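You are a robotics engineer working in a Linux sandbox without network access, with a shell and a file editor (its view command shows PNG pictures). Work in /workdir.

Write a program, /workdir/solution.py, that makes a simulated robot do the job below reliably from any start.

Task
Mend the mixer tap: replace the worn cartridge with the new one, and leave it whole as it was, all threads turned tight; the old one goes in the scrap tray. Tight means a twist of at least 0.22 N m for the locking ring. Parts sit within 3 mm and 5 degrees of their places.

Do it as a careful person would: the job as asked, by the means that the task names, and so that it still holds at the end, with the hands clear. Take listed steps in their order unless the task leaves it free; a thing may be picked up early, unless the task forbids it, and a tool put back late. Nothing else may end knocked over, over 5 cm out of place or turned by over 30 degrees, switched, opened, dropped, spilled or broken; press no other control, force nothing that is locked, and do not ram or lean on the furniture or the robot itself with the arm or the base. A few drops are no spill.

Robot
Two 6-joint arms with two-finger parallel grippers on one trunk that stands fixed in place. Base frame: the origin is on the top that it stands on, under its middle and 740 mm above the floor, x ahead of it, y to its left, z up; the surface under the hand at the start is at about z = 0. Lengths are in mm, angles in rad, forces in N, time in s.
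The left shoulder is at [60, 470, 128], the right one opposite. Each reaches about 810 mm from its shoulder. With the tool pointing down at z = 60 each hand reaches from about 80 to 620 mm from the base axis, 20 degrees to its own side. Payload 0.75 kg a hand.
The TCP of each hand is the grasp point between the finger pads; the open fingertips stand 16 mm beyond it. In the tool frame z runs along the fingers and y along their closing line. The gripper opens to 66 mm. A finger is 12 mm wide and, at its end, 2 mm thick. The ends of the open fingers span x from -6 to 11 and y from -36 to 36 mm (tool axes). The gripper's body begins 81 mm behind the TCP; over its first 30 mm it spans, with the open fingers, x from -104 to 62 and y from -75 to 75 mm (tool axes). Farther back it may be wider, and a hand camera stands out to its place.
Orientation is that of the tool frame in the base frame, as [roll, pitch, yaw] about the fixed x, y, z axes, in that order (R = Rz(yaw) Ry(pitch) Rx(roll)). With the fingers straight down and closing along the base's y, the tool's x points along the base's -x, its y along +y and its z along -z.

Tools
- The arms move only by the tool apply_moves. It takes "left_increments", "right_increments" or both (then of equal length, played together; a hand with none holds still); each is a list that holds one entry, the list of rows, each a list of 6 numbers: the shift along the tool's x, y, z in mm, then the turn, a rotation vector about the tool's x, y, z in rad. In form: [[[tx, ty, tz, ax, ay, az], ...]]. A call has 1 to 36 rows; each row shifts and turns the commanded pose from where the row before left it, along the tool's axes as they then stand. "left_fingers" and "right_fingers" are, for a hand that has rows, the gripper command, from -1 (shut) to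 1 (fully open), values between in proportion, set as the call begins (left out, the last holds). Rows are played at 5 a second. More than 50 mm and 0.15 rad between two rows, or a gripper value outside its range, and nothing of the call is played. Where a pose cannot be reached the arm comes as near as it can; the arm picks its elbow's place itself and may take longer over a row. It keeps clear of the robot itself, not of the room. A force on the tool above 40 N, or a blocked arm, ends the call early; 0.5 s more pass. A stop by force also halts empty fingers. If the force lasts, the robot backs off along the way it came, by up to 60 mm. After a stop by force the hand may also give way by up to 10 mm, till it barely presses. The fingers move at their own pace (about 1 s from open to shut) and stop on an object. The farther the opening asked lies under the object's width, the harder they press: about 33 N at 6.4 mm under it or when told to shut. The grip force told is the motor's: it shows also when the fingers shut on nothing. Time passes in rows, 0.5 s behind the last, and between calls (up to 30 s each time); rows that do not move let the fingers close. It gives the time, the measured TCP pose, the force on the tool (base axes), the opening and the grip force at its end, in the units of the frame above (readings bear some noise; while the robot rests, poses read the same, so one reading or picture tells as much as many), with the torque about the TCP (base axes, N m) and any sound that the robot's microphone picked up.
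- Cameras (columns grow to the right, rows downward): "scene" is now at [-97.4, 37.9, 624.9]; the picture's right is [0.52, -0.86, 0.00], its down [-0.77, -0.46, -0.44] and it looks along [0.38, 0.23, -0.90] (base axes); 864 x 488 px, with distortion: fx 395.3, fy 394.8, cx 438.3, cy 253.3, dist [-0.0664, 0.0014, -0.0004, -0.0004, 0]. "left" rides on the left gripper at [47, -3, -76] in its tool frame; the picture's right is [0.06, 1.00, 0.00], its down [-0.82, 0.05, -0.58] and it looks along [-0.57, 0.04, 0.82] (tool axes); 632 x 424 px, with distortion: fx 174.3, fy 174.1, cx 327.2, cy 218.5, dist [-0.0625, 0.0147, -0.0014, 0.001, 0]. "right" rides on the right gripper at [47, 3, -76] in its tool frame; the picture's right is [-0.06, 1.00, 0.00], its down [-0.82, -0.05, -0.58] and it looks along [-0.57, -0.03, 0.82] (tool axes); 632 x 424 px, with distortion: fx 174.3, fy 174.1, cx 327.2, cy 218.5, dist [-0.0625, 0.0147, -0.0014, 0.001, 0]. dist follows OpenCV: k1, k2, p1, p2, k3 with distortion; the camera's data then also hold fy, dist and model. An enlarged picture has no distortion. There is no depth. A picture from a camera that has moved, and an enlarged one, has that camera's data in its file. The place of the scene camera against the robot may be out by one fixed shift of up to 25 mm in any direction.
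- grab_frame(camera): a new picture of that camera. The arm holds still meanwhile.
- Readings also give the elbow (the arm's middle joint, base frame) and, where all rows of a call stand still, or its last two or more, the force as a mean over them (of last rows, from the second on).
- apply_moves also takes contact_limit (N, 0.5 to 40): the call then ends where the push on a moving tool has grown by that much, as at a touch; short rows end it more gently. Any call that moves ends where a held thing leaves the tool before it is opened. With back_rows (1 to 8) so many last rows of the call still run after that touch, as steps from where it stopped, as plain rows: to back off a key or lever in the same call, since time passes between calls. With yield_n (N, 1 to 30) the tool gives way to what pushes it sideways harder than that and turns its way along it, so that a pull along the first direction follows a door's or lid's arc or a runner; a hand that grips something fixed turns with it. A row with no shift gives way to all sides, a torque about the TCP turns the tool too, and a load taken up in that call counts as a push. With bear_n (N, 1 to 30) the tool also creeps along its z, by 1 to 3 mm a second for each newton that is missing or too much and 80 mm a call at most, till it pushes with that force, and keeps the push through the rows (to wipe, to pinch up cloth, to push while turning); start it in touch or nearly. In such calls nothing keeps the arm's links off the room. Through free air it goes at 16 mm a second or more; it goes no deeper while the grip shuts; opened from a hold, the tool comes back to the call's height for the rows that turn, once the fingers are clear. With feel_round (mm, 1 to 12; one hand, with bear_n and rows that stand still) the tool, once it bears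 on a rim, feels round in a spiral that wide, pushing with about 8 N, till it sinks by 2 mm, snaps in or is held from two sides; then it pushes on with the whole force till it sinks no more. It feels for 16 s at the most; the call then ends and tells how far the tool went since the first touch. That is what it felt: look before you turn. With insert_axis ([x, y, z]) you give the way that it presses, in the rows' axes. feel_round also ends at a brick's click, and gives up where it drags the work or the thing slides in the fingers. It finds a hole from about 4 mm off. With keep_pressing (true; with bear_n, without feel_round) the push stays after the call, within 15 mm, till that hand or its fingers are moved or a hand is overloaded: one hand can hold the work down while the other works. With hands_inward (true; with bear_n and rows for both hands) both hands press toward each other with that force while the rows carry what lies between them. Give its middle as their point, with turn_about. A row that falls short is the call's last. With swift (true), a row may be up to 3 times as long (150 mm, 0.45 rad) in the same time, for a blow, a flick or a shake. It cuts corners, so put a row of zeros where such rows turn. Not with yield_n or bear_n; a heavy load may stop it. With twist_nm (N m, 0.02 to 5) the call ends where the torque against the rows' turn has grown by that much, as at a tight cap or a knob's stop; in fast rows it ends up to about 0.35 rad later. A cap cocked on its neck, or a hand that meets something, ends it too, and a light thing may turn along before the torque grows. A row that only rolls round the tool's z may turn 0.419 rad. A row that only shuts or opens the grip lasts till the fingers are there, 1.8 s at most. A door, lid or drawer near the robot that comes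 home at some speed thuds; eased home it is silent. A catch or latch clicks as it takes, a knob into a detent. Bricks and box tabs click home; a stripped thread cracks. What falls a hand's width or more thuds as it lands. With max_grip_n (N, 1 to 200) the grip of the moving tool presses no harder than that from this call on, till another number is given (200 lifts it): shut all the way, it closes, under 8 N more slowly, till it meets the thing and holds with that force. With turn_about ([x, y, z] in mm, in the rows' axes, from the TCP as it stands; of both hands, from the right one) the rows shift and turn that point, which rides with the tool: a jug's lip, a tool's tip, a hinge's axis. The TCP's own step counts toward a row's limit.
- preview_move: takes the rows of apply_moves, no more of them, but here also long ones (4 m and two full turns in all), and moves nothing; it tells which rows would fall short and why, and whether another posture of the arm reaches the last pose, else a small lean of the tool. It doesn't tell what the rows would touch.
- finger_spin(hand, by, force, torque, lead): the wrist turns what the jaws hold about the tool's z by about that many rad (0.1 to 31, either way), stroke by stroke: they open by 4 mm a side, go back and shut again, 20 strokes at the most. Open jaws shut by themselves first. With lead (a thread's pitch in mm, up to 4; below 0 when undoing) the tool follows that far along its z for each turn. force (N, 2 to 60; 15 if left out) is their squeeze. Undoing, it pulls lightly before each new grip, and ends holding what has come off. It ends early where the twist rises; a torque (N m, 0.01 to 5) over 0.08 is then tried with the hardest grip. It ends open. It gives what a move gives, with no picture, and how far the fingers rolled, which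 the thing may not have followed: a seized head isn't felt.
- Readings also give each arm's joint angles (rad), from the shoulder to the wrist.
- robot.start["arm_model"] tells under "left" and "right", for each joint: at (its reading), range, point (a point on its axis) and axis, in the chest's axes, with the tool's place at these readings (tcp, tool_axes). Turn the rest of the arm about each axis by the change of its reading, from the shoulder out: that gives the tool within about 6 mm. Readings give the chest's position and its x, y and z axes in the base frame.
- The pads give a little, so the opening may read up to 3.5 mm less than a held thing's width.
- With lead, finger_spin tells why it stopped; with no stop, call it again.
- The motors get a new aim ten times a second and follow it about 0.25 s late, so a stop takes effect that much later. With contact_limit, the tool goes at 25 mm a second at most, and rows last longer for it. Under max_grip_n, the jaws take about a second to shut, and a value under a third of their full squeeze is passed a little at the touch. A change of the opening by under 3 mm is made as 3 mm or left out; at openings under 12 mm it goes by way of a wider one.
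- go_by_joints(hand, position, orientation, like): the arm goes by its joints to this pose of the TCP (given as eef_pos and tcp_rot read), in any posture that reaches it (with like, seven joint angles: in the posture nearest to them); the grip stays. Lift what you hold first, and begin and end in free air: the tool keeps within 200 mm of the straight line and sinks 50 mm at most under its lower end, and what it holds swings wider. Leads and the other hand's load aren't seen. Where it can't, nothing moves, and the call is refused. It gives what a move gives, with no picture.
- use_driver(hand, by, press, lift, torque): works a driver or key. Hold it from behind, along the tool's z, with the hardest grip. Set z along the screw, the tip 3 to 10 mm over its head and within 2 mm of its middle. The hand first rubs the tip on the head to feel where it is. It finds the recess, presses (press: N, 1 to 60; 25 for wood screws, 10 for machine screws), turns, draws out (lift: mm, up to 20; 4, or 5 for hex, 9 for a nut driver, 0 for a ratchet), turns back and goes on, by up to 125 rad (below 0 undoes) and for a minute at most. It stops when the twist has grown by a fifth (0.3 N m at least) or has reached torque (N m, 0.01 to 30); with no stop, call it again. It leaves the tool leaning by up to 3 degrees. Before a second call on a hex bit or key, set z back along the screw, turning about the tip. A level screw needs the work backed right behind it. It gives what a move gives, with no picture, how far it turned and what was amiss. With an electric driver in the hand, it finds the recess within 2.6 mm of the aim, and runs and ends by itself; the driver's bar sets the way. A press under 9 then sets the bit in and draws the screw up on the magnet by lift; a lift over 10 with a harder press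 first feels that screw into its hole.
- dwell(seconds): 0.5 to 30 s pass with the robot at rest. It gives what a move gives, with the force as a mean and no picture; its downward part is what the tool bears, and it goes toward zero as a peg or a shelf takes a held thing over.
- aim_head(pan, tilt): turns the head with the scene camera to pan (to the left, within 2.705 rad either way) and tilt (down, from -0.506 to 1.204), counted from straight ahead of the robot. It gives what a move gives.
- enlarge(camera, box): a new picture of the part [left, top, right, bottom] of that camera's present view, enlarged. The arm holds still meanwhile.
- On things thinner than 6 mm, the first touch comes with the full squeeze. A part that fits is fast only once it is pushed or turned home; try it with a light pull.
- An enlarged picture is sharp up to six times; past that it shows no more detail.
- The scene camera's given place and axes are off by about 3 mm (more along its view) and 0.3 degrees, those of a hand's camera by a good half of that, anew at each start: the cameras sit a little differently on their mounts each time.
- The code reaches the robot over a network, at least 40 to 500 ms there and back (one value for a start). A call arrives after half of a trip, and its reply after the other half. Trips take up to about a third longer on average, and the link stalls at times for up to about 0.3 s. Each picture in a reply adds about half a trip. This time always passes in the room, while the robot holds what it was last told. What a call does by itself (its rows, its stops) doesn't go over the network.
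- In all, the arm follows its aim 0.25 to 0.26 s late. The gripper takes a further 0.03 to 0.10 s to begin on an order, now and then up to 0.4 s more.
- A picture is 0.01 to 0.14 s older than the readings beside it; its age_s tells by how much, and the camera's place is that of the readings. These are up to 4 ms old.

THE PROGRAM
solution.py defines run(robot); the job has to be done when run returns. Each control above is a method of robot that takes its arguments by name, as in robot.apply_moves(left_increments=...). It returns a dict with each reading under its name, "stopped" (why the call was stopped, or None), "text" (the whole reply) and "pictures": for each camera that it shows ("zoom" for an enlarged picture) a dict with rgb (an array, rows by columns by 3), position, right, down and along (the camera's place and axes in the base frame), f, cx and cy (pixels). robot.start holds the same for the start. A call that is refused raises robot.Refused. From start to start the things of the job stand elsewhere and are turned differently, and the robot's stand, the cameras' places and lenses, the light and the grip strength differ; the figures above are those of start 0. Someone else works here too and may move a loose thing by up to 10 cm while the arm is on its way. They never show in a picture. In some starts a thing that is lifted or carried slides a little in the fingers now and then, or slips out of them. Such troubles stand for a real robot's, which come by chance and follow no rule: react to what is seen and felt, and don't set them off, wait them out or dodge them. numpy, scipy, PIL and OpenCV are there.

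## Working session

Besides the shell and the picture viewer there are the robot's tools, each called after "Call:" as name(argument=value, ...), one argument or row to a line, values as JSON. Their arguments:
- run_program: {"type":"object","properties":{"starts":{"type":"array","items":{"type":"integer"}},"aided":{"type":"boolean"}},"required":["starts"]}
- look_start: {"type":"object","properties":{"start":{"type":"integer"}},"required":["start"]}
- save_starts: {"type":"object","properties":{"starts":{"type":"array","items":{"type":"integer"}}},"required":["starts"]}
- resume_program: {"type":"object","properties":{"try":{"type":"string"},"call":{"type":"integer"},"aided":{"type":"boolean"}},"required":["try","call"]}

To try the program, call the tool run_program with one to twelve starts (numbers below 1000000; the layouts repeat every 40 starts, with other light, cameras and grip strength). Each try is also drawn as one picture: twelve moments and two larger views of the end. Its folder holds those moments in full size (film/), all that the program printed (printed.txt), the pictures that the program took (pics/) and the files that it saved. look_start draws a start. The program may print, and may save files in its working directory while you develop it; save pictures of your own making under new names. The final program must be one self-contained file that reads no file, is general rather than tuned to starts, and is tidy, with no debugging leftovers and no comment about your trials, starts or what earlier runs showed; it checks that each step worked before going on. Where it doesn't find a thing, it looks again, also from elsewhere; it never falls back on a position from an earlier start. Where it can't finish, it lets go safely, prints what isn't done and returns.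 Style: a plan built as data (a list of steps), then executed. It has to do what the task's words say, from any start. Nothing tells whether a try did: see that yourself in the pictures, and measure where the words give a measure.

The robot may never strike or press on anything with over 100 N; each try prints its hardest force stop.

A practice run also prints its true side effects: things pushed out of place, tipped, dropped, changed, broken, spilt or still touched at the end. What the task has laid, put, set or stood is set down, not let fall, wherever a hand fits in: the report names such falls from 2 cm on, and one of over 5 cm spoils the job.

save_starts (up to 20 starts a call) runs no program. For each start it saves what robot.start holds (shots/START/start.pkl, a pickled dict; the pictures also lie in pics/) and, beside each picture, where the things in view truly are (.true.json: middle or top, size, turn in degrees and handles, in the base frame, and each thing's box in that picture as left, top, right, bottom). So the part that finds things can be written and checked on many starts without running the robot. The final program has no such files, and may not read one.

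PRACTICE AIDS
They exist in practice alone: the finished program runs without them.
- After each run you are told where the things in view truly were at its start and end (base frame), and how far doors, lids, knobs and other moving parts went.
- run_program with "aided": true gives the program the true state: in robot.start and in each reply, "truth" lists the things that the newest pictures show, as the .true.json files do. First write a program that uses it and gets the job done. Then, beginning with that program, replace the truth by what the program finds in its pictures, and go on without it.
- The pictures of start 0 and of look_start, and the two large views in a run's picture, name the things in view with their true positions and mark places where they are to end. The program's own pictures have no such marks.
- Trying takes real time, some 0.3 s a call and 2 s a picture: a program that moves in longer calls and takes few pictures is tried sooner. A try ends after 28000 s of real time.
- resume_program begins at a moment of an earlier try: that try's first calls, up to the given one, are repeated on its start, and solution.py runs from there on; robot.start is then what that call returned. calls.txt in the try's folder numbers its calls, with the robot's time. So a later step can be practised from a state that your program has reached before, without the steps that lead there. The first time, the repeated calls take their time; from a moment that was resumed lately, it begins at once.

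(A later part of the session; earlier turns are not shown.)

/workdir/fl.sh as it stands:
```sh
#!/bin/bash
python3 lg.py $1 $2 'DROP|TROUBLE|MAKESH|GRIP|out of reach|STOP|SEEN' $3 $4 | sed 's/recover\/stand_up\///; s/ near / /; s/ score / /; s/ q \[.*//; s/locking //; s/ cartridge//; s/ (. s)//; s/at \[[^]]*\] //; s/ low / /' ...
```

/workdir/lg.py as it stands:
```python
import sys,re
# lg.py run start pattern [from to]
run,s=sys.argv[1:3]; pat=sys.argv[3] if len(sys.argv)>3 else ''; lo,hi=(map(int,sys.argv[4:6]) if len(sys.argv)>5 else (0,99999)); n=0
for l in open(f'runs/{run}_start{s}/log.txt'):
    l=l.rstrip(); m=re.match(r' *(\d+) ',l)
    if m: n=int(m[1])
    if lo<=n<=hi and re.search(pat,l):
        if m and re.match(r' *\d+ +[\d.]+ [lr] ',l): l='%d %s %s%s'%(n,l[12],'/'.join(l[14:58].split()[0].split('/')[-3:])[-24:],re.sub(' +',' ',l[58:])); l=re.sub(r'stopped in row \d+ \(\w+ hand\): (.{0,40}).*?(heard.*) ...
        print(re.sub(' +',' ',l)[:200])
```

```bash
cd /workdir; cat src/10_head.py src/30_hand.py
```

```text
"""Replace the worn cartridge of a mixer tap.

Lengths are in mm, angles in rad, forces in N. Poses are 4 x 4 matrices in the base frame.
The frame of a part has its origin in the middle of its foot and z up along its axis.
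"""
import copy
from itertools import islice, product

import cv2
import numpy as np
from scipy.ndimage import gaussian_filter, gaussian_filter1d, map_coordinates
from scipy.spatial import cKDTree
from scipy.spatial.transform import Rotation


class Trouble(Exception):
    """A step cannot go on as planned."""


# ---------------------------------------------------------------- arms

JOINTS = [0, 1, 3, 4, 5, 6]
STIFFNESS = np.array([90.0, 200, 220, 20, 37, 10])     # of the joints, in N m per rad
DRAG = 6.0                          # the push that the joints' friction feigns on the way down
FINGERTIP = 16.0
TRAVEL = 232.0                      # height of the tool between places
REACH = 530.0                       # how far from its shoulder a hand can point straight down over the tap
CAMERA_PLACE = {"left": [46.4, -2.8, -75.9], "right": [46.4, 2.8, -75.9]}
POST = np.zeros(2)                  # the foot of the head's post
HEAD_AIMS = [(1.1, 1.2), (-1.1, 1.2), (0.1, 1.12)]


class Chain:
    """Kinematics of one arm."""

    def __init__(self, model, chest):
        self.rest = np.array(model["at"])[JOINTS]
        self.points = np.array(model["point"])[JOINTS] + chest
        self.axes = unit(np.array(model["axis"])[JOINTS])
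        self.low, self.high = np.array(model["range"])[JOINTS].T
        self.low[2] += 0.30             # nearly stretched, the arm falls short of its aims
        self.low[4], self.high[4] = 0.3, self.high[4] - 0.05
        left, _, right = np.linalg.svd(np.array(model["tool_axes"]).T)
        self.tool = frame(np.array(model["tcp"]) + chest, left @ right)
        self.shoulder = self.points[0, :2]

    def corrected(self, offsets, lift):
        """The same arm with its joints beyond their readings by offsets, and standing higher by lift."""
        chain = copy.copy(self)
        chain.rest, chain.points, chain.tool = self.rest - offsets, self.points + [0, 0, lift], raised(self.tool, lift)
        return chain

    def forward(self, angles, with_jacobian=False):
        pose, axes, points = np.eye(4), [], []
        for axis, point, angle in zip(self.axes, self.points, angles - self.rest):
            axes.append(pose[:3, :3] @ axis)
            points.append(placed(pose, point))
            turn = rotation(axis * angle)
            pose = pose @ frame(point - turn @ point, turn)
        pose = pose @ self.tool
        if not with_jacobian:
            return pose
        return pose, np.hstack([np.cross(axes, pose[:3, 3] - points), axes]).T

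    def solve(self, goal, angles=None):
        """Joint angles for a pose, near the given ones or elbow up; None if there are none."""
        fresh = angles is None
        if fresh:
            x, y = goal[:2, 3] - self.shoulder
            angles = np.array([np.arctan2(y, x) * self.axes[0, 2], 0, 1.6, 0, 1.54, 0])
            angles[5] = wrapped(yaw_of(goal) - yaw_of(self.forward(angles)))
        for _ in range(40):
            pose, jacobian = self.forward(angles, True)
            error = difference(goal, pose)
            if length(error[:3]) < 0.01 and length(error[3:]) < 1e-4:
                return np.r_[angles[:5], wrapped(angles[5])] if fresh else angles
            step = np.linalg.lstsq(jacobian, error, rcond=None)[0]
            angles = angles + step / max(1.0, np.abs(step).max() / 0.3)
        return None

    def allows(self, angles, margin=0.02):
        return angles is not None and bool(np.all((angles > self.low + margin) & (angles < self.high - margin)))


class Eye:
    """One of the robot's cameras."""

    def __init__(self, robot, side):
        self.robot, self.side = robot, side
        self.wood = None                # the table top's colour in this camera

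    def look(self, points=None):
        """A new picture; enlarged around the points if there are any."""
        if points is None:
            view = self.view_of(self.robot.grab_frame(camera=self.side)["pictures"][self.side])
            self.wood = view.table_colour() if self.wood is None else self.wood
        else:
            if self.wood is None:
                self.look()
            box = View(self.robot.start["pictures"][self.side], self.camera).box_round(points)
            view = self.view_of(self.robot.enlarge(camera=self.side, box=box)["pictures"]["zoom"])
        view.colours = Colours(view.rgb, self.wood)
        return view


class Head(Eye):
    """The scene camera."""

    def __init__(self, robot):
        super().__init__(robot, "scene")
        self.shift = np.zeros(3)        # of its true place from the stated one
        self.stated = stated_pose(robot.start["pictures"]["scene"])

    @property
    def camera(self):
        return frame(self.shift) @ self.stated

    def view_of(self, picture):
        self.stated = stated_pose(picture)
        return View(picture, self.camera)

    def survey(self):
        """Pictures of the whole table, the one straight ahead first."""
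        views = []
        for pan, tilt in HEAD_AIMS:
            self.robot.aim_head(pan=pan, tilt=tilt)
            views.insert(0, self.look())
        return views


class Hand(Eye):
    """One arm with its gripper and camera. It corrects for the joints' zero errors and friction."""

    def __init__(self, robot, side):
        super().__init__(robot, side)
        self.chain = Chain(robot.start["arm_model"][side], np.array(robot.start["chest position"]))
        self.true = self.chain          # where the readings really put the tool
        self.bias = np.zeros(6)         # learnt part of the lead that the command needs
        self._read(robot.start)
        self.command = self.reading
        camera = stated_pose(robot.start["pictures"][side])
        self.stated_mount = frame(CAMERA_PLACE[side], self.reading[:3, :3].T @ camera[:3, :3])
        self.stated_error = frame(camera[:3, 3] - placed(self.reading, CAMERA_PLACE[side]))
        self.mount = self.stated_mount  # the camera in the tool frame
        self.measured = False           # whether the mount has been fitted to pictures
        self.home = pointing_down([300, 0.93 * self.chain.shoulder[1], 326], np.pi)
        self.part = self.held = None    # what it carries, and its pose in the tool frame
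        self.girth = 0.0                # how wide that is between the fingers
        self.other = None
        self.hurdle = lambda place: 0   # how much higher than usual a place has to be passed

    # -- state

    def _read(self, reply):
        roll, pitch, yaw = reply[self.side + "_tcp_rot"]
        axes = rotation([0, 0, yaw]) @ rotation([0, pitch, 0]) @ rotation([roll, 0, 0])
        self.reading = frame(reply[self.side + "_eef_pos"], axes)
        angles = np.array(reply[self.side + "_joint angles"])[JOINTS]
        exact = self.chain.solve(self.reading, angles)
        self.angles = angles if exact is None else exact
        self.force = np.array(reply.get(self.side + "_mean force", reply[self.side + "_force"]))
        self.twist = float(np.array(reply[self.side + "_torque"]) @ axes[:, 2])
        self.width = reply[self.side + "_gripper_width"]
        text = reply.get("text", "")
        self.stopped = reply.get("stopped") or ("out of reach" if "hand out of reach" in text else None)
        self.heard = "".join(line for line in text.splitlines() if line.startswith("heard:"))

    @property
    def tool(self):
        return self.true.forward(self.angles)

    def distance(self, places):
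        return length(places[..., :2] - self.chain.shoulder)

    def reaches(self, goal, margin=0.04):
        return self.chain.allows(self.true.solve(goal), margin)

    def yaw_for(self, place, wrist):
        """The yaw that the tool has over a place when its last joint stands at wrist."""
        x, y = np.asarray(place)[:2] - self.chain.shoulder
        return np.arctan2(y, x) + np.pi + wrist + (self.chain.rest - self.true.rest)[5]

    # -- pictures

    @property
    def camera(self):
        return self.tool @ self.mount

    def view_of(self, picture):
        angles = self.chain.solve(inverse(self.stated_error) @ stated_pose(picture) @ inverse(self.stated_mount), self.angles)
        view = View(picture, None)
        view.angles = self.angles if angles is None else angles
        view.pose = self.true.forward(view.angles) @ self.mount
        view.covered = finger_mask(view, self)
        return view

    def level_by(self, seen):
        """Correct the zero errors of the wrist by a thing on the table that was seen at this pose."""
        tool, jacobian = self.true.forward(self.angles, True)
        offsets = np.linalg.solve(jacobian[3:5, 3:5], np.cross(seen[:3, 2], [0, 0, 1])[:2])
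        turned = self.true.corrected(np.r_[0, 0, 0, offsets, 0], 0)
        seen = turned.forward(self.angles) @ inverse(tool) @ seen
        self.true = turned.corrected(np.zeros(6), -seen[2, 3])
        return at_height(seen, 0)

    # -- moves

    def _rows(self, commands):
        rows, last = [], self.command
        for command in commands:
            step = inverse(last) @ command
            turn = rotation_vector(step)
            parts = int(max(length(step[:3, 3]) / 49, length(turn) / 0.148)) + 1
            for part in range(parts):
                shift = rotation(-turn * part / parts) @ step[:3, 3] / parts
                rows.append(np.r_[shift, turn / parts].tolist())
            last = command
        return rows

    def _play(self, rows, **options):
        """Play rows, rounded as finely as the robot takes them. False if the move was stopped."""
        for first in range(0, len(rows), 36):
            batch = [[round(value, 1 if k < 3 else 4) for k, value in enumerate(row)] for row in rows[first:first + 36]]
            self._read(self.robot.apply_moves(**{self.side + "_increments": [batch]}, **options))
            if self.stopped:
                self.command = self.reading
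                return False
            for row in batch:
                self.command = self.command @ frame(row[:3], rotation(row[3:]))
        return True

    def _lead(self, directions, angles):
        """How far the command must run ahead of joints that move in these directions."""
        load = 0.035 * (self.distance(self.chain.forward(angles)[:3, 3]) - 250)
        friction = np.array([2.5, 11.5 + load, 8, 2, 3.5, 2.5])
        return self.bias + (directions * friction - [0, 6.5 + load, 0, 0, 0, 0]) / 1000

    def _commands(self, path):
        steps = np.diff([self.angles, *path], axis=0)
        return [self.chain.forward(angles + self._lead(np.tanh(step / 0.002), angles))
                for angles, step in zip(path, steps)]

    def follow(self, path):
        """Go through a list of joint angles. False if the move was stopped."""
        before = path[-2] if len(path) > 1 else self.angles
        if not self._play(self._rows(self._commands(path))):
            if self.part is not None and "left the tool" in self.stopped:
                self.feel_hold()
            return False
        self._learn(np.where(np.abs(path[-1] - before) > 0.004, np.sign(path[-1] - before), 0), 0.4)
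        return True

    def _lag(self):
        aim = self.chain.solve(self.command, self.angles)
        return self._lead(np.zeros(6), self.angles) if aim is None else aim - self.angles

    def _learn(self, directions, gain):
        surprise = np.clip(self._lag() - self._lead(directions, self.angles), -0.01, 0.01)
        self.bias = self.bias + gain * np.abs(directions) * surprise

    def _posture(self, pose, wrist=None, near=None, bent=0.16):
        """Joint angles for a pose, with the last one set if it is given. Far out the tool leans to keep the elbow bent."""
        outward = unit(np.r_[pose[:2, 3] - self.chain.shoulder, 0])
        for lean in np.arange(0, 0.6, 0.015):
            angles = self.true.solve(frame(pose[:3, 3], rotation(np.cross(outward, [0, 0, lean])) @ pose[:3, :3]), near)
            if angles is not None and self.chain.allows(np.r_[angles[:5], 0], np.array([0.04, 0.04, bent, 0.04, 0.04, 0])):
                return angles if wrist is None else np.r_[angles[:5], wrist]
        raise Trouble("the %s arm cannot reach there" % self.side)

    def move(self, goal, step=15):
        """Go straight to a nearby pose. False if the move was stopped."""
        start, path = self.tool, [self.angles]
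        change = difference(goal, start)
        count = int(max(length(change[:3]) / step, length(change[3:]) / 0.12)) + 1
        for share in np.arange(1, count + 1) / count:
            pose = frame(start[:3, 3] + share * change[:3], rotation(share * change[3:]) @ start[:3, :3])
            path.append(self._posture(pose, near=path[-1], bent=0.04))
        return self.follow(path[1:])

    def route(self, goal, height, berth):
        """Joint angles for going up to height, taking the goal's slant, crossing round the camera post and going down."""
        start, wrist, final = self.tool, np.clip(self.angles[5], -3, 3), self.true.solve(goal)
        if not self.chain.allows(final, 0.04):
            final = self._posture(goal, np.clip(wrapped(yaw_of(goal) - self.yaw_for(goal[:2, 3], 0)), -3, 3), bent=0.04)
        here, there = start[:2, 3], goal[:2, 3]
        first, last = (max(height + self.hurdle(end[:2, 3]), end[2, 3]) for end in (start, goal))
        hinge, swing = unit(np.cross(start[:3, 2], goal[:3, 2])), np.arccos(min(start[:3, 2] @ goal[:3, 2], 1))
        poses = [at_height(start, z) for z in spaced(start[2, 3], first, 30)]
        poses += [frame([*here, first], rotation(hinge * angle) @ start[:3, :3]) for angle in spaced(0, swing, 0.12)[:-1]]
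        path = [self._posture(pose, wrist) for pose in poses]
        count = int(max(length(there - here) / 30, abs(last - first) / 30, abs(final[5] - wrist) / 0.135)) + 1
        for share in np.arange(0, count + 1) / count:
            place = here + (there - here) * share
            for centre, room in ((POST, berth), (self.chain.shoulder, 220)):
                ends = min(length(here - centre) + 450 * share, length(there - centre) + 450 * (1 - share), room)
                place = centre + unit(place - centre) * max(length(place - centre), ends)
            pose = frame(np.r_[place, max(first + (last - first) * share, height + self.hurdle(place))], goal[:3, :3])
            path.append(self._posture(pose, wrist + (final[5] - wrist) * share))
        path += [self._posture(at_height(goal, z), final[5]) for z in [last, *spaced(last, goal[2, 3], 25)][:-1]]
        return [angles for angles, after in zip(path, path[1:] + [final]) if np.abs(after - angles).max() > 0.004] + [final]

    def clears_robot(self, path):
        """Whether the hand keeps clear of the robot itself on a path."""
        commands = [self.command, *self._commands(path)[::-(len(path) // 36 + 1)][::-1]]
        places = np.array(commands)[1:, :2, 3]
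        if length(places - POST).min() > 200 and self.distance(places).min() > 260:
            return True
        rows = [np.r_[step[:3, 3], rotation_vector(step)].tolist() for step in np.linalg.inv(commands[:-1]) @ commands[1:]]
        answer = self.robot.preview_move(**{self.side + "_increments": [rows]})["text"]
        return "every row is in reach" in answer or "the other arm" in answer       # which is taken away first

    def way_to(self, goal, height=TRAVEL):
        """A route that keeps clear of the robot itself, or None."""
        try:
            return next(filter(self.clears_robot, (self.route(goal, height, berth) for berth in (170, 230))), None)
        except Trouble:
            return None

    def gets_to(self, goal):
        return self.reaches(goal) and self.reaches(backed(goal, 45)) and self.way_to(goal) is not None

    def _go(self, goal, height):
        if not self.follow(self.way_to(goal, height) or self.route(goal, height, 230)):
            raise Trouble("the %s arm was stopped on its way (%s)" % (self.side, self.stopped))

    def withdraw(self):
        if length((self.home - self.tool)[:3, 3]) > 60:
            self._go(self.home, TRAVEL + 10)

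    def travel(self, goal, height):
        self.other.withdraw()
        self._go(goal, height)

    def _change_to(self, pose):
        """The change of the joint angles that leads to a pose close by."""
        error = difference(pose, self.tool)
        if length(error[:3]) > 35 or length(error[3:]) > 0.35:
            raise Trouble("the %s hand is not where it should be" % self.side)
        return self._posture(pose, near=self.angles, bent=0.04) - self.angles

    def nudge(self, change, learn=True):
        """Ask the joints for one small change, each from the edge of its friction."""
        directions = np.sign(change) * (np.abs(change) > np.array([0.8, 1.2, 1.2, 1.2, 1.2, 3]) / 1000)
        lag, lead, before = self._lag(), self._lead(directions, self.angles), self.angles
        lead = np.where((directions == 0) | (directions * (lag - lead) > 0), lag, lead)
        free = self._play(self._rows([self.chain.forward(before + np.abs(directions) * change + lead)]))
        if free and learn:
            self._learn(directions * ((self.angles - before) * directions > 0.0015), 0.6)
        return free

    def settle(self, goal, across=0.5, along=1.5, tries=8):
        """Bring the fingertips, or the foot of what they carry, exactly to a nearby pose of the tool.

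        The wrist, which moves more finely than the arm, takes up the last of the error.
        """
        tip = frame([0, 0, 8] if self.part is None else self.held[:3, 3])
        for _ in range(tries):
            pose, jacobian = self.true.forward(self.angles, True)
            jacobian[:3] += np.cross(jacobian[3:].T, pose[:3, :3] @ tip[:3, 3]).T
            error = difference(goal @ tip, pose @ tip)
            level = abs(error[2]) < along
            if level and length(error[:2]) < across and length(error[3:]) < 0.015 or self.force[2] > 19:
                break
            change = np.r_[0, 0, 0, np.linalg.solve(jacobian[[0, 1, 5], 3:], error[[0, 1, 5]])]
            if not level or length((error - jacobian @ change)[3:]) > 0.012:
                change = self._change_to(goal)
            if not self.nudge(change):
                raise Trouble("the %s hand met something" % self.side)

    def lower(self, goal, step=2.5, push=7.0, slanting=False):
        """Go down to a pose in small steps, straight or along the fingers. True if the tool met that push on the way."""
        way = goal[:3, 2] / goal[2, 2] if slanting else np.array([0, 0, 1.0])
        for _ in range(int(max(0, self.tool[2, 3] - goal[2, 3]) / step) + 12):
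            left = self.tool[2, 3] - goal[2, 3]
            if left < 0.7:
                return False
            change = self._change_to(frame(way * max(left - step, 0)) @ goal)
            if not self.nudge(change, learn=self.force[2] < DRAG + 3) or self.force[2] > DRAG + push:
                return True
        return True

    def _leaning(self, force):
        """The command under which the tool pushes straight down with this force."""
        change = -force * self.true.forward(self.angles, True)[1][2] * [0, 1, 1, 0, 0, 0] / STIFFNESS / 1000
        return self.chain.forward(self.angles + change + self._lead(np.sign(change), self.angles))

    def press(self, force):
        """Push down; below zero pull up; with zero stop pushing."""
        return self._play(self._rows([self._leaning(force)]))

    def roll(self, angle, force=None, advance=0.0, pace=0.3, **options):
        """Turn about the tool's axis (clockwise from above), pushing with a force and going along the axis."""
        count = int(abs(angle) / pace) + 1
        rows = [] if force is None else self._rows([self._leaning(force)])
        return self._play(rows + [[0, 0, advance / count, 0, 0, angle / count]] * count, **options)

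    def fingers(self, opening):
        self._play(self._rows([self._leaning(0)]), **{self.side + "_fingers": float(np.clip(opening / 33 - 1, -1, 1))})
        return self.width

    def holds(self):
        """Whether the fingers still have the part, and not just the tip of a stem."""
        return self.fingers(0) > 0.7 * self.girth

    def feel_hold(self):
        if not self.holds():
            raise Trouble("the %s slipped out" % self.part.name)


def spaced(start, end, step):
    """Even steps from start, which is left out, to end."""
    count = int(np.ceil(abs(end - start) / step - 0.01))
    return list(np.linspace(start, end, count + 1)[1:])
```

```bash
cd /workdir; ls runs | tail; ls runs/043*; cat dev_awk.py; cat dev_tail.py; cat dev_fall.py
```

```text
042_start259
042_start260
043_start257
043_start259
043_start261
043_start262
043_start263
043_start264
043_start265
043_start266
runs/043_start257:
calls.txt
film
film.png
log.txt
matches.pkl
pics
printed.txt
rec.pkl
solution.py
views.pkl

runs/043_start259:
calls.txt
film
film.png
log.txt
matches.pkl
pics
printed.txt
rec.pkl
solution.py
views.pkl

runs/043_start261:
calls.txt
film
film.png
log.txt
matches.pkl
pics
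printed.txt
rec.pkl
solution.py
views.pkl

runs/043_start262:
calls.txt
film
film.png
log.txt
matches.pkl
pics
printed.txt
rec.pkl
solution.py
views.pkl

runs/043_start263:
calls.txt
film
film.png
log.txt
matches.pkl
pics
printed.txt
rec.pkl
solution.py
views.pkl

runs/043_start264:
calls.txt
film
film.png
log.txt
matches.pkl
pics
printed.txt
rec.pkl
solution.py
views.pkl

runs/043_start265:
calls.txt
film
film.png
log.txt
matches.pkl
pics
printed.txt
rec.pkl
solution.py
views.pkl

runs/043_start266:
calls.txt
film
film.png
log.txt
matches.pkl
pics
printed.txt
rec.pkl
solution.py
views.pkl

# ================= development: let parts go close to the tap, and try the makeshift pinches first
_rng = np.random.default_rng(int(_time.time() * 1000) % 100000)
_A = {'dropped': set(), 'force': False}
FORCE = 0.0
_carry0 = Job.carry
def _carry(self, hand, pose):
    part = hand.part
    if part not in _A['dropped'] and part not in self.fallen and hand is self.hand and _rng.random() < {LEVER: 1, RING: 0}.get(part, 0.0):
        _A['n'] = _A.get('n', 0) + 1; (_A['n'] > 2) and _A['dropped'].add(part); obstacles = self.obstacles(part); tilt = _rng.choice([0, 0.75, -0.75, 0.75, -0.75]) if part is not LEVER else _rng.uniform(0, 0.4)
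        for _ in range(3000):
            place = placed(self.tap, [_rng.uniform(-100, 220), _rng.uniform(-30, 200), _rng.uniform(170, 235)]); yaw = hand.yaw_for(place, _rng.uniform(-2.5, 2.5))
            tool = pointing_down(place, yaw) @ frame([0, 0, 0], rotation([0.6 * tilt * _rng.choice([-1, 1]), 0, 0] if part is LEVER else [0, tilt, 0]))
            own = balls_at(tool @ hand.held, part.balls)
            if min(clearance(raised(tool, z), 66, obstacles) for z in range(0, 150, 30)) < 8 or (own[:, 2] - own[:, 3]).min() < 5: continue
            if min((length(own[:, None, :3] + [0, 0, z] - obstacles[:, :3]) - own[:, None, 3] - obstacles[:, 3]).min() for z in range(0, 150, 20)) < 3: continue
            if hand.gets_to(tool):
                hand.travel(tool, TRAVEL + 20); log('DROP', part.name, placed(inverse(self.tap), place), 'tilt', tilt)
                hand.fingers(hand.width + 6); _A['force'] = _rng.random() < FORCE; hand.feel_hold()
    return _carry0(self, hand, pose)
PLAN[4:9] = [PLAN[8]]; ATTEMPTS = 6
Job.carry = _carry
_fg1 = Job.fallen_grip
def _fg2(self, hand, part, pose, pinches, most=4.0):
    if _A['force'] and most > 3 and not is_perched(pose[:3, 3] + [0, 0, 15]) and (abs(pose[2, 2]) < 0.3):
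        hold = _fg1(self, hand, part, pose, part.makeshifts[2:]) or _fg1(self, hand, part, pose, part.makeshifts)
        if hold: _A['dropped'].add(part); return hold
    return _fg1(self, hand, part, pose, pinches, most)
Job.fallen_grip = _fg2
_to0 = Job.turn_over
def _to(self, hand, sighting):
    try: done = _to0(self, hand, sighting)
    except Trouble: _A['force'] = False; raise
    if done: _A['force'] = False
    return done
Job.turn_over = _to


# ================= development harness (not part of the final program)
import pickle as _pickle, sys as _sys, time as _time, traceback as _tb
np.set_printoptions(precision=2, suppress=True, linewidth=200)
_log = open('log.txt', 'w'); _G = {'n': 0, 'truth': {}, 'clock': 0, 'views': [], 'job': None, 'matches': []}
def log(*a): print(*a, file=_log, flush=True)
def _who(skip=2):
    names = []; f = _sys._getframe(skip)
    while f and f.f_code.co_name not in ('run', '_run', '<module>', 'attempt'):
        names.append(f.f_code.co_name); f = f.f_back
    return '/'.join(n for n in names[::-1] if not n.startswith('_') and not n.startswith('<'))
class _Rec:
    def __init__(s, robot):
        s._r = robot; s.start = robot.start; s.Refused = robot.Refused; s.f = open('rec.pkl', 'wb'); s.keep('start', {}, robot.start, '')
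    def keep(s, name, kw, r, who):
        d = {k: v for k, v in r.items() if k != 'pictures'}
        d['pictures'] = {c: {k: v for k, v in p.items() if k != 'rgb'} for c, p in r.get('pictures', {}).items()}
        _pickle.dump((name, kw, d, who), s.f); s.f.flush(); _G['clock'] = r.get('clock', _G['clock']); _G['reply'] = r
        if r.get('truth') and name not in ('apply_moves',):
            tr = r['truth']; lists = [tr] if isinstance(tr, list) else [v['things'] if isinstance(v, dict) else v for v in tr.values()]
            for L in lists:
                for t in L:
                    if isinstance(t, dict) and 'centre' in t: _G['truth'][t['name']] = t
    def __getattr__(s, name):
        def call(**kw):
            r = getattr(s._r, name)(**kw); _G['n'] += 1; s.keep(name, kw, r, _who())
            if name == 'preview_move' and 'every row is in reach' not in r['text']: log('   preview:', r['text'][:300])
            return r
        return call
_play0 = Hand._play
def _play(self, rows, **options):
    ok = _play0(self, rows, **options); t = self.tool; job = _G['job']; p = t[:3, 3]
    if job.tap is not None and length(p[:2] - job.tap[:2, 3]) < 40: p = placed(inverse(job.tap), p)
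    log('%4d %6.1f %s %-44s p%7.1f%7.1f%7.1f tilt%4.1f q6%5.2f F%5.1f%5.1f%6.1f tw%5.2f w%5.1f %s %s' % (_G['n'], _G['clock'], self.side[0], _who()[-44:], *p, np.degrees(np.arccos(min(1, -t[2, 2]))), self.angles[5], *self.force, self.twist, self.width, self.stopped or '', self.heard[:90]))
    return ok
Hand._play = _play
_look0 = Eye.look
def _look(self, points=None):
    view = _look0(self, points); job = _G['job']; hand = self if isinstance(self, Hand) else None; view.n = _G['n']
    _G['views'].append(dict(n=_G['n'], who=_who(2), pose=view.pose, angles=view.angles, tool=hand and hand.tool, width=hand and hand.width, mount=hand and hand.mount, side=self.side, truth=dict(_G['truth']), tap=job.tap, wood=self.wood, places={p.name: v for p, v in job.places.items()}, held=hand and hand.held))
    _pickle.dump(_G['views'], open('views.pkl', 'wb')); log('%4d        picture %s %s' % (_G['n'], self.side, _who(2)))
    return view
Eye.look = _look
def _wrap(name):
    f0 = getattr(Match, name)
    def _f(self, *a):
        t = _time.process_time(); self.share = 0; pose = f0(self, *a); guess = a[0] if name == 'standing' else a[0] @ a[1]
        _G['matches'].append(dict(n=self.view.n, kind=name, part=self.part.name, args=a, pose=pose, share=self.share, who=_who(2))); _pickle.dump(_G['matches'], open('matches.pkl', 'wb'))
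        text = 'none'
        if pose is not None:
            d = inverse(guess) @ pose; text = 'at %s off %s turn %s' % (pose[:3, 3].round(1), d[:3, 3].round(1), np.degrees(rotation_vector(d)).round(1))
            if _who(2).endswith('on_tap'): d = inverse(_G['job'].seat(self.part)) @ pose; text = 'seat %s turn %s' % (d[:3, 3].round(1), np.degrees(rotation_vector(d)).round(1))
            if name == 'in_fingers': text += ' held %s' % (inverse(a[0]) @ pose)[:3, 3].round(1)
        log('%4d        MATCH %s %s share %.2f %s (%.1f s)' % (self.view.n, _who(2), self.part.name, self.share, text, _time.process_time() - t))
        return pose
    setattr(Match, name, _f)
_wrap('standing'); _wrap('in_fingers')
_init0 = Job.__init__
def _init(self, robot): _G['job'] = self; _init0(self, robot)
Job.__init__ = _init
_ag0 = Calibration.agreeing
def _ag(c):
    a = _ag0(c)
    if len(c.sights) >= 4: log('CAL dq', np.degrees(c.values[:5]), 'mount', c.values[5:8], np.degrees(c.values[8:11]), 'lift %.1f' % c.values[14], 'tap', c.tap[:2, 3], '%.1f' % np.degrees(yaw_of(c.tap)), 'agree', a, len(c.sights))
    return a
Calibration.agreeing = _ag
_ref0 = Match.refine
def _ref(self, *a):
    pose, share = _ref0(self, *a); self.share = max(getattr(self, 'share', 0), share); return pose, share
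Match.refine = _ref
_tray0 = Job.see_tray
def _tray(self, views):
    ok = _tray0(self, views); log('TRAY', len(views), ok, None if self.tray is None else (self.tray[:2, 3], round(np.degrees(yaw_of(self.tray))))); return ok
Job.see_tray = _tray
_ti0 = Trouble.__init__
def _ti(self, *a): _ti0(self, *a); log('%4d        TROUBLE %s: %s' % (_G['n'], _who(2), a[0]))
Trouble.__init__ = _ti
_at0 = attempt
def attempt(robot, action, *a):
    def _traced(*a):
        try: action(*a)
        except ValueError: log(_tb.format_exc()); print('VALUEERROR', _tb.format_exc()[-500:]); raise
    return _at0(robot, _traced, *a)
_af0 = Calibration.add_fingers
def _af(c, view): _af0(c, view); log('FINGERS', c.hand.side, c.fingers and np.sum(np.abs(c.fingers[0].misses(c.hand.mount)) < 1.2), c.values[5:8])
Calibration.add_fingers = _af
_run0 = run
def run(robot):
    t = _time.time()
    try: _run0(_Rec(robot))
    except Exception: log(_tb.format_exc()); print(_tb.format_exc()[-600:])
    print('calls', _G['n'], 'clock', _G['clock'], 'real %.0f' % (_time.time() - t), 'MB', __import__('resource').getrusage(0).ru_maxrss // 1024)

# ================= development: log the recovery of fallen parts
TRUE_NAMES = {'lever': 'tap lever'}
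def true_of(job, part):
    t = _G['truth'].get(TRUE_NAMES.get(part.name, part.name))
    if t is None or 'tap0' not in _G: return np.zeros(3), None
    place = np.array(t['centre'], float); place[:2] += job.tap[:2, 3] - _G['tap0']
    return place, t.get('tilt')
_fn0 = Job.find_new
def _fn(job):
    if 'locking ring' in _G['truth']: _G['tap0'] = np.array(_G['truth']['locking ring']['centre'][:2], float)
    _fn0(job)
PLAN[2] = (PLAN[2][0], _fn)
_lp0 = Job.likely_places
def _lp(self, part):
    for p in _lp0(self, part): log('%4d LIKELY %s' % (_G['n'], part.name), p.round(), 'TRUE', *true_of(self, part)); yield p
Job.likely_places = _lp
_add0 = Sighting.add
def _add(self, hand, reach):
    _add0(self, hand, reach); self.rec = getattr(self, 'rec', []) + [(self.views[-1].n, self.place.copy(), reach)]; self.side = hand.side
Sighting.add = _add
_st0 = Sighting.settle
def _st(self, reach):
    t = _time.process_time(); ok = _st0(self, reach); pose, part = self.pose, self.part; true, tilt = true_of(_G['job'], part)
    _G['matches'].append(dict(n=self.rec[-1][0], kind='fallen', rec=self.rec, part=part.name, slack=self.slack, pose=pose, share=self.score, true=true, tilt=tilt, side=self.side, who=_who(2))); _pickle.dump(_G['matches'], open('matches.pkl', 'wb'))
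    text = 'at %s tilt %.0f low %.1f err %s' % (pose[:3, 3].round(), np.degrees(np.arccos(np.clip(pose[2, 2], -1, 1))), part.lowest(pose), (placed(pose, [38, 0, 22.5] if part is LEVER else [0, 0, part.height / 2]) - true).round())
    log('%4d SEEN%d %s %s near %s score %.2f %s TRUE %s %s (%.0f s)' % (_G['n'], len(self.rec), self.side, part.name, self.place.round(), self.score, text, true.round(), tilt, _time.process_time() - t))
    return ok
Sighting.settle = _st
_fg0 = Job.fallen_grip
def _fg(self, hand, part, pose, pinches, most=4.0):
    t = _time.process_time(); hold = _fg0(self, hand, part, pose, pinches, most)
    if hold is None: log('%4d NO GRIP %s %s most %.1f (%.1f s)' % (_G['n'], 'regular' if pinches is part.pinches else 'makeshift', pose[:3, 3].round(), most, _time.process_time() - t)); return
    grip, pinch = hold; tool = inverse(pose) @ grip
    if pinches is not part.pinches: log('%4d MAKESHIFT %s width %d at %s askew %.0f in tap %s' % (_G['n'], part.name, pinch.width, placed(tool, [0, 0, 6]).round(), np.degrees(np.arcsin(min(1, abs(tool[2, 1])))), placed(inverse(self.tap), pose[:3, 3]).round()))
    log('%4d GRIP%s slant %.0f side %.0f swing %.0f lean %.0f height %.1f q %s' % (_G['n'], '?' * int(most < 3), *np.degrees(np.arccos(np.clip([-grip[2, 2], np.sqrt(1 - grip[2, 1] ** 2), -tool[2, 2], part.landing(inverse(tool))[2, 2]], -1, 1))), hand_height(grip) - part.lowest(pose), hand.true.solve(grip))); return hold
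Job.fallen_grip = _fg
```

```bash
cd /workdir; for s in 261 265; do echo == $s; cat runs/043_start$s/printed.txt | tail -25; ./fl.sh 043 $s | tail -45; done
```

```text
== 261
Trouble: the lever slipped out.
Trouble: the lever slipped out.
Trouble: there is no room for the lever.
Trouble: there is no room for the lever.
Trouble: there is no room for the lever.
Trouble: there is no room for the lever.
Trouble: there is no room for the lever.
Not done: push the lever on; take the hands away.
calls 1107 clock 1507.2 real 1746 MB 398
 200 TROUBLE fit_lever/bring_over/fetch/stand_up/turn_over/put_aside/stance/gets_to/way_to/route: the right arm cannot reach there
 200 TROUBLE fit_lever/bring_over/fetch/stand_up/turn_over/put_aside/stance/gets_to/way_to/route: the right arm cannot reach there
 200 TROUBLE fit_lever/bring_over/fetch/stand_up/turn_over/put_aside: there is no room for the lever
 209 NO GRIP regular [ -60. -190. 20.] most 1.1 (0.2 s)
   ...18 more
 230 GRIP? slant 38 side 11 swing 54 lean 13 height 4.4
 278 SEEN3 right lever [-105. -174. 18.] 0.49 tilt 89 6.7 err [-15. 3. 5.] TRUE [ -86. -206. 17.] 90
 280 GRIP slant 2 side 2 swing 88 lean 90 height 9.6
 284 SEEN4 right lever [-101. -189. 18.] 0.32 tilt 91 0.4 err [-9. 0. 1.] TRUE [ -86. -206. 17.] 90
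 295 SEEN3 left lever [249. 29. 18.] 0.32 tilt 58 -2.6 err [298. 200. 20.] TRUE [ -86. -206. 17.] 90
 305 SEEN3 left lever [226. 28. 58.] 0.26 tilt 34 40.9 err [300. 204. 75.] TRUE [ -86. -206. 17.] 90
 316 SEEN3 right lever [-120. -171. 18.] 0.43 tilt 90 7.0 err [-16. -1. 7.] TRUE [ -86. -206. 17.] 90
 316 GRIP slant 5 side 5 swing 88 lean 90 height 7.7
 319 SEEN4 right lever [-101. -194. 18.] 0.43 tilt 91 -2.9 err [-10. 0. -0.] TRUE [ -86. -206. 17.] 90
 346 TROUBLE fit_lever/bring_over/fetch/stand_up/turn_over/put_aside/stance/gets_to/way_to/route: the right arm cannot reach there
 347 TROUBLE fit_lever/bring_over/fetch/stand_up/turn_over/put_aside/stance/gets_to/way_to/route: the right arm cannot reach there
 347 TROUBLE fit_lever/bring_over/fetch/stand_up/turn_over/put_aside: there is no room for the lever
 356 NO GRIP regular [ 20. -170. 21.] most 1.1 (0.2 s)
   ...104 more
 463 GRIP? slant 30 side 3 swing 60 lean 18 height 5.3
 514 SEEN3 right lever [ 2. -131. 18.] 0.31 tilt 92 -3.7 err [-15. 10. 0.] TRUE [ 19. -164. 17.] 90
 525 SEEN3 left lever [249. 34. 18.] 0.26 tilt 40 2.0 err [192. 154. 9.] TRUE [ 19. -164. 17.] 90
 536 SEEN3 left lever [226. 33. 58.] 0.30 tilt 37 39.1 err [205. 174. 43.] TRUE [ 19. -164. 17.] 90
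 551 SEEN3 right lever [ -19. -130. 18.] 0.40 tilt 88 -5.3 err [-15. 5. -1.] TRUE [ 19. -164. 17.] 90
 553 GRIP slant 1 side 1 swing 88 lean 90 height 10.7
 556 SEEN4 right lever [ 3. -146. 18.] 0.43 tilt 92 -7.4 err [-16. -2. -5.] TRUE [ 19. -164. 17.] 90
 581 TROUBLE fit_lever/bring_over/fetch/stand_up/turn_over/put_aside: there is no room for the lever
 590 NO GRIP regular [-140. -170. 21.] most 1.1 (0.2 s)
   ...36 more
 639 GRIP? slant 37 side 7 swing 54 lean 13 height 7.0
 688 SEEN3 right lever [ -90. -170. 18.] 0.44 tilt 91 -6.7 err [-19. -3. -7.] TRUE [ -70. -200. 17.] 90
 690 GRIP slant 5 side 4 swing 88 lean 90 height 8.1
 694 SEEN4 right lever [ -90. -189. 18.] 0.36 tilt 90 2.2 err [-8. 0. 3.] TRUE [ -70. -200. 17.] 90
 722 TROUBLE fit_lever/bring_over/fetch/stand_up/turn_over/put_aside/stance/gets_to/way_to/route: the right arm cannot reach there
 723 TROUBLE fit_lever/bring_over/fetch/stand_up/turn_over/put_aside/stance/gets_to/way_to/route: the right arm cannot reach there
 723 TROUBLE fit_lever/bring_over/fetch/stand_up/turn_over/put_aside: there is no room for the lever
 732 NO GRIP regular [ 20. -170. 20.] most 1.1 (0.2 s)
   ...168 more
 952 SEEN3 right lever [ 12. -184. 18.] 0.42 tilt 88 -8.8 err [-17. 7. -7.] TRUE [ -17. -170. 17.] 90
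 954 GRIP slant 3 side 3 swing 88 lean 90 height 8.9
 957 SEEN4 right lever [ -25. -171. 18.] 0.40 tilt 97 -5.8 err [-5. 11. -4.] TRUE [ -17. -170. 17.] 90
 982 TROUBLE fit_lever/bring_over/fetch/stand_up/turn_over/put_aside: there is no room for the lever
 991 NO GRIP regular [-120. -230. 21.] most 1.1 (0.2 s)
   ...82 more
1076 GRIP? slant 36 side 2 swing 54 lean 13 height 10.5
== 265
Trouble: the lever slipped out.
Trouble: the lever slipped out.
Trouble: the lever slipped out.
Trouble: the lever has fallen where it cannot be seen or reached.
Trouble: the left arm was stopped on its way (stopped in row 22 (left hand): the arm was blocked (hand on something outside); the commanded pose is now the measured one).
Trouble: the left arm was stopped on its way (stopped in row 18 (left hand): the force on the tool passed its limit at 46 N (the readings are from after the stop); the commanded pose is now the measured one).
Trouble: the left arm was stopped on its way (stopped in row 17 (left hand): the force on the tool passed its limit at 41 N (the readings are from after the stop); the commanded pose is now the measured one).
Not done: push the lever on; take the hands away.
calls 997 clock 1694.3 real 1668 MB 385
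 716 TROUBLE fit_lever/bring_over/fetch/stand_up/sightings/see_fallen/over/way_to/route: the left arm cannot reach there
 716 TROUBLE fit_lever/bring_over/fetch/stand_up/sightings/see_fallen/over/way_to/route: the left arm cannot reach there
 731 SEEN3 left lever [ 72. 101. 18.] 0.34 tilt 129 -1.1 err [ 59. -20. -0.] TRUE [-29. 173. 23.] 0
 731 NO GRIP regular [ 4. 120. 37.] most 4.0 (0.3 s)
   ...1 more
 742 SEEN2 right lever [ 72. 101. 18.] 0.31 tilt 98 0.8 err [ 78. -85. 8.] TRUE [-29. 173. 23.] 0
 757 SEEN3 left lever [60. 94. 58.] 0.31 tilt 91 39.6 err [120. -82. 55.] TRUE [-29. 173. 23.] 0
 770 SEEN3 left lever [ 96. 117. 58.] 0.32 tilt 50 40.9 err [105. -67. 66.] TRUE [-29. 173. 23.] 0
 770 TROUBLE fit_lever/bring_over/fetch/stand_up: the lever has fallen where it cannot be seen or reached
 791 SEEN3 left lever [-32. 223. 18.] 0.62 tilt 4 0.7 err [3. 1. 0.] TRUE [-29. 173. 23.] 0
 791 NO GRIP regular [-27. 213. 2.] most 4.0 (0.3 s)
   ...1 more
 804 SEEN3 left lever [-22. 160. 18.] 0.65 tilt 3 -1.3 err [ 2. 2. -3.] TRUE [-29. 173. 23.] 0
 804 NO GRIP regular [-29. 214. -0.] most 4.0 (0.3 s)
   ...1 more
 817 SEEN3 left lever [ 16. 107. 18.] 0.44 tilt 94 -2.5 err [ 47. -96. -6.] TRUE [-29. 173. 23.] 0
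 817 NO GRIP regular [ -2. 116. 21.] most 4.0 (0.1 s)
   ...1 more
 833 SEEN3 left lever [ 9. 99. 58.] 0.21 tilt 85 38.9 err [ 46. -58. 36.] TRUE [-29. 173. 23.] 0
 843 SEEN3 left lever [-328. 301. 18.] 0.28 tilt 79 -1.1 err [-272. 81. -2.] TRUE [-29. 173. 23.] 0
 845 TROUBLE fit_lever/bring_over/fetch/stand_up/sightings/see_fallen/travel: the left arm was stopped on its way (stopped in row 22 (left h
 866 SEEN3 left lever [-32. 223. 18.] 0.63 tilt 3 -1.2 err [ 1. 1. -2.] TRUE [-29. 173. 23.] 0
 866 NO GRIP regular [-29. 213. -0.] most 4.0 (0.4 s)
   ...1 more
 879 SEEN3 left lever [-22. 155. 18.] 0.64 tilt 2 -2.8 err [ 3. 2. -3.] TRUE [-29. 173. 23.] 0
 879 NO GRIP regular [-29. 213. -2.] most 4.0 (0.4 s)
   ...1 more
 892 SEEN3 left lever [ 16. 102. 18.] 0.43 tilt 95 -2.7 err [ 47. -96. -5.] TRUE [-29. 173. 23.] 0
 892 NO GRIP regular [ -2. 116. 21.] most 4.0 (0.2 s)
   ...1 more
 908 SEEN3 left lever [ 9. 95. 58.] 0.28 tilt 3 41.7 err [ 53. -91. 41.] TRUE [-29. 173. 23.] 0
 918 SEEN3 left lever [-328. 301. 18.] 0.22 tilt 100 -1.8 err [-271. 92. -4.] TRUE [-29. 173. 23.] 0
 920 TROUBLE fit_lever/bring_over/fetch/stand_up/sightings/see_fallen/travel: the left arm was stopped on its way (stopped in row 18 (left h
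 941 SEEN3 left lever [-32. 223. 18.] 0.66 tilt 2 1.2 err [3. 1. 2.] TRUE [-29. 173. 23.] 0
 941 NO GRIP regular [-28. 212. 2.] most 4.0 (0.3 s)
   ...1 more
 954 SEEN3 left lever [-22. 155. 18.] 0.65 tilt 3 -2.0 err [ 2. 1. -3.] TRUE [-29. 173. 23.] 0
 954 NO GRIP regular [-29. 213. -1.] most 4.0 (0.3 s)
   ...1 more
 967 SEEN3 left lever [ 16. 102. 18.] 0.43 tilt 99 -4.3 err [ 48. -96. -7.] TRUE [-29. 173. 23.] 0
 967 NO GRIP regular [ -1. 116. 21.] most 4.0 (0.2 s)
   ...1 more
 983 SEEN3 left lever [ 9. 95. 58.] 0.24 tilt 7 43.6 err [ 43. -60. 42.] TRUE [-29. 173. 23.] 0
 993 SEEN3 left lever [-328. 301. 18.] 0.26 tilt 83 -2.2 err [-272. 81. -6.] TRUE [-29. 173. 23.] 0
 995 TROUBLE fit_lever/bring_over/fetch/stand_up/sightings/see_fallen/travel: the left arm was stopped on its way (stopped in row 17 (left h
```

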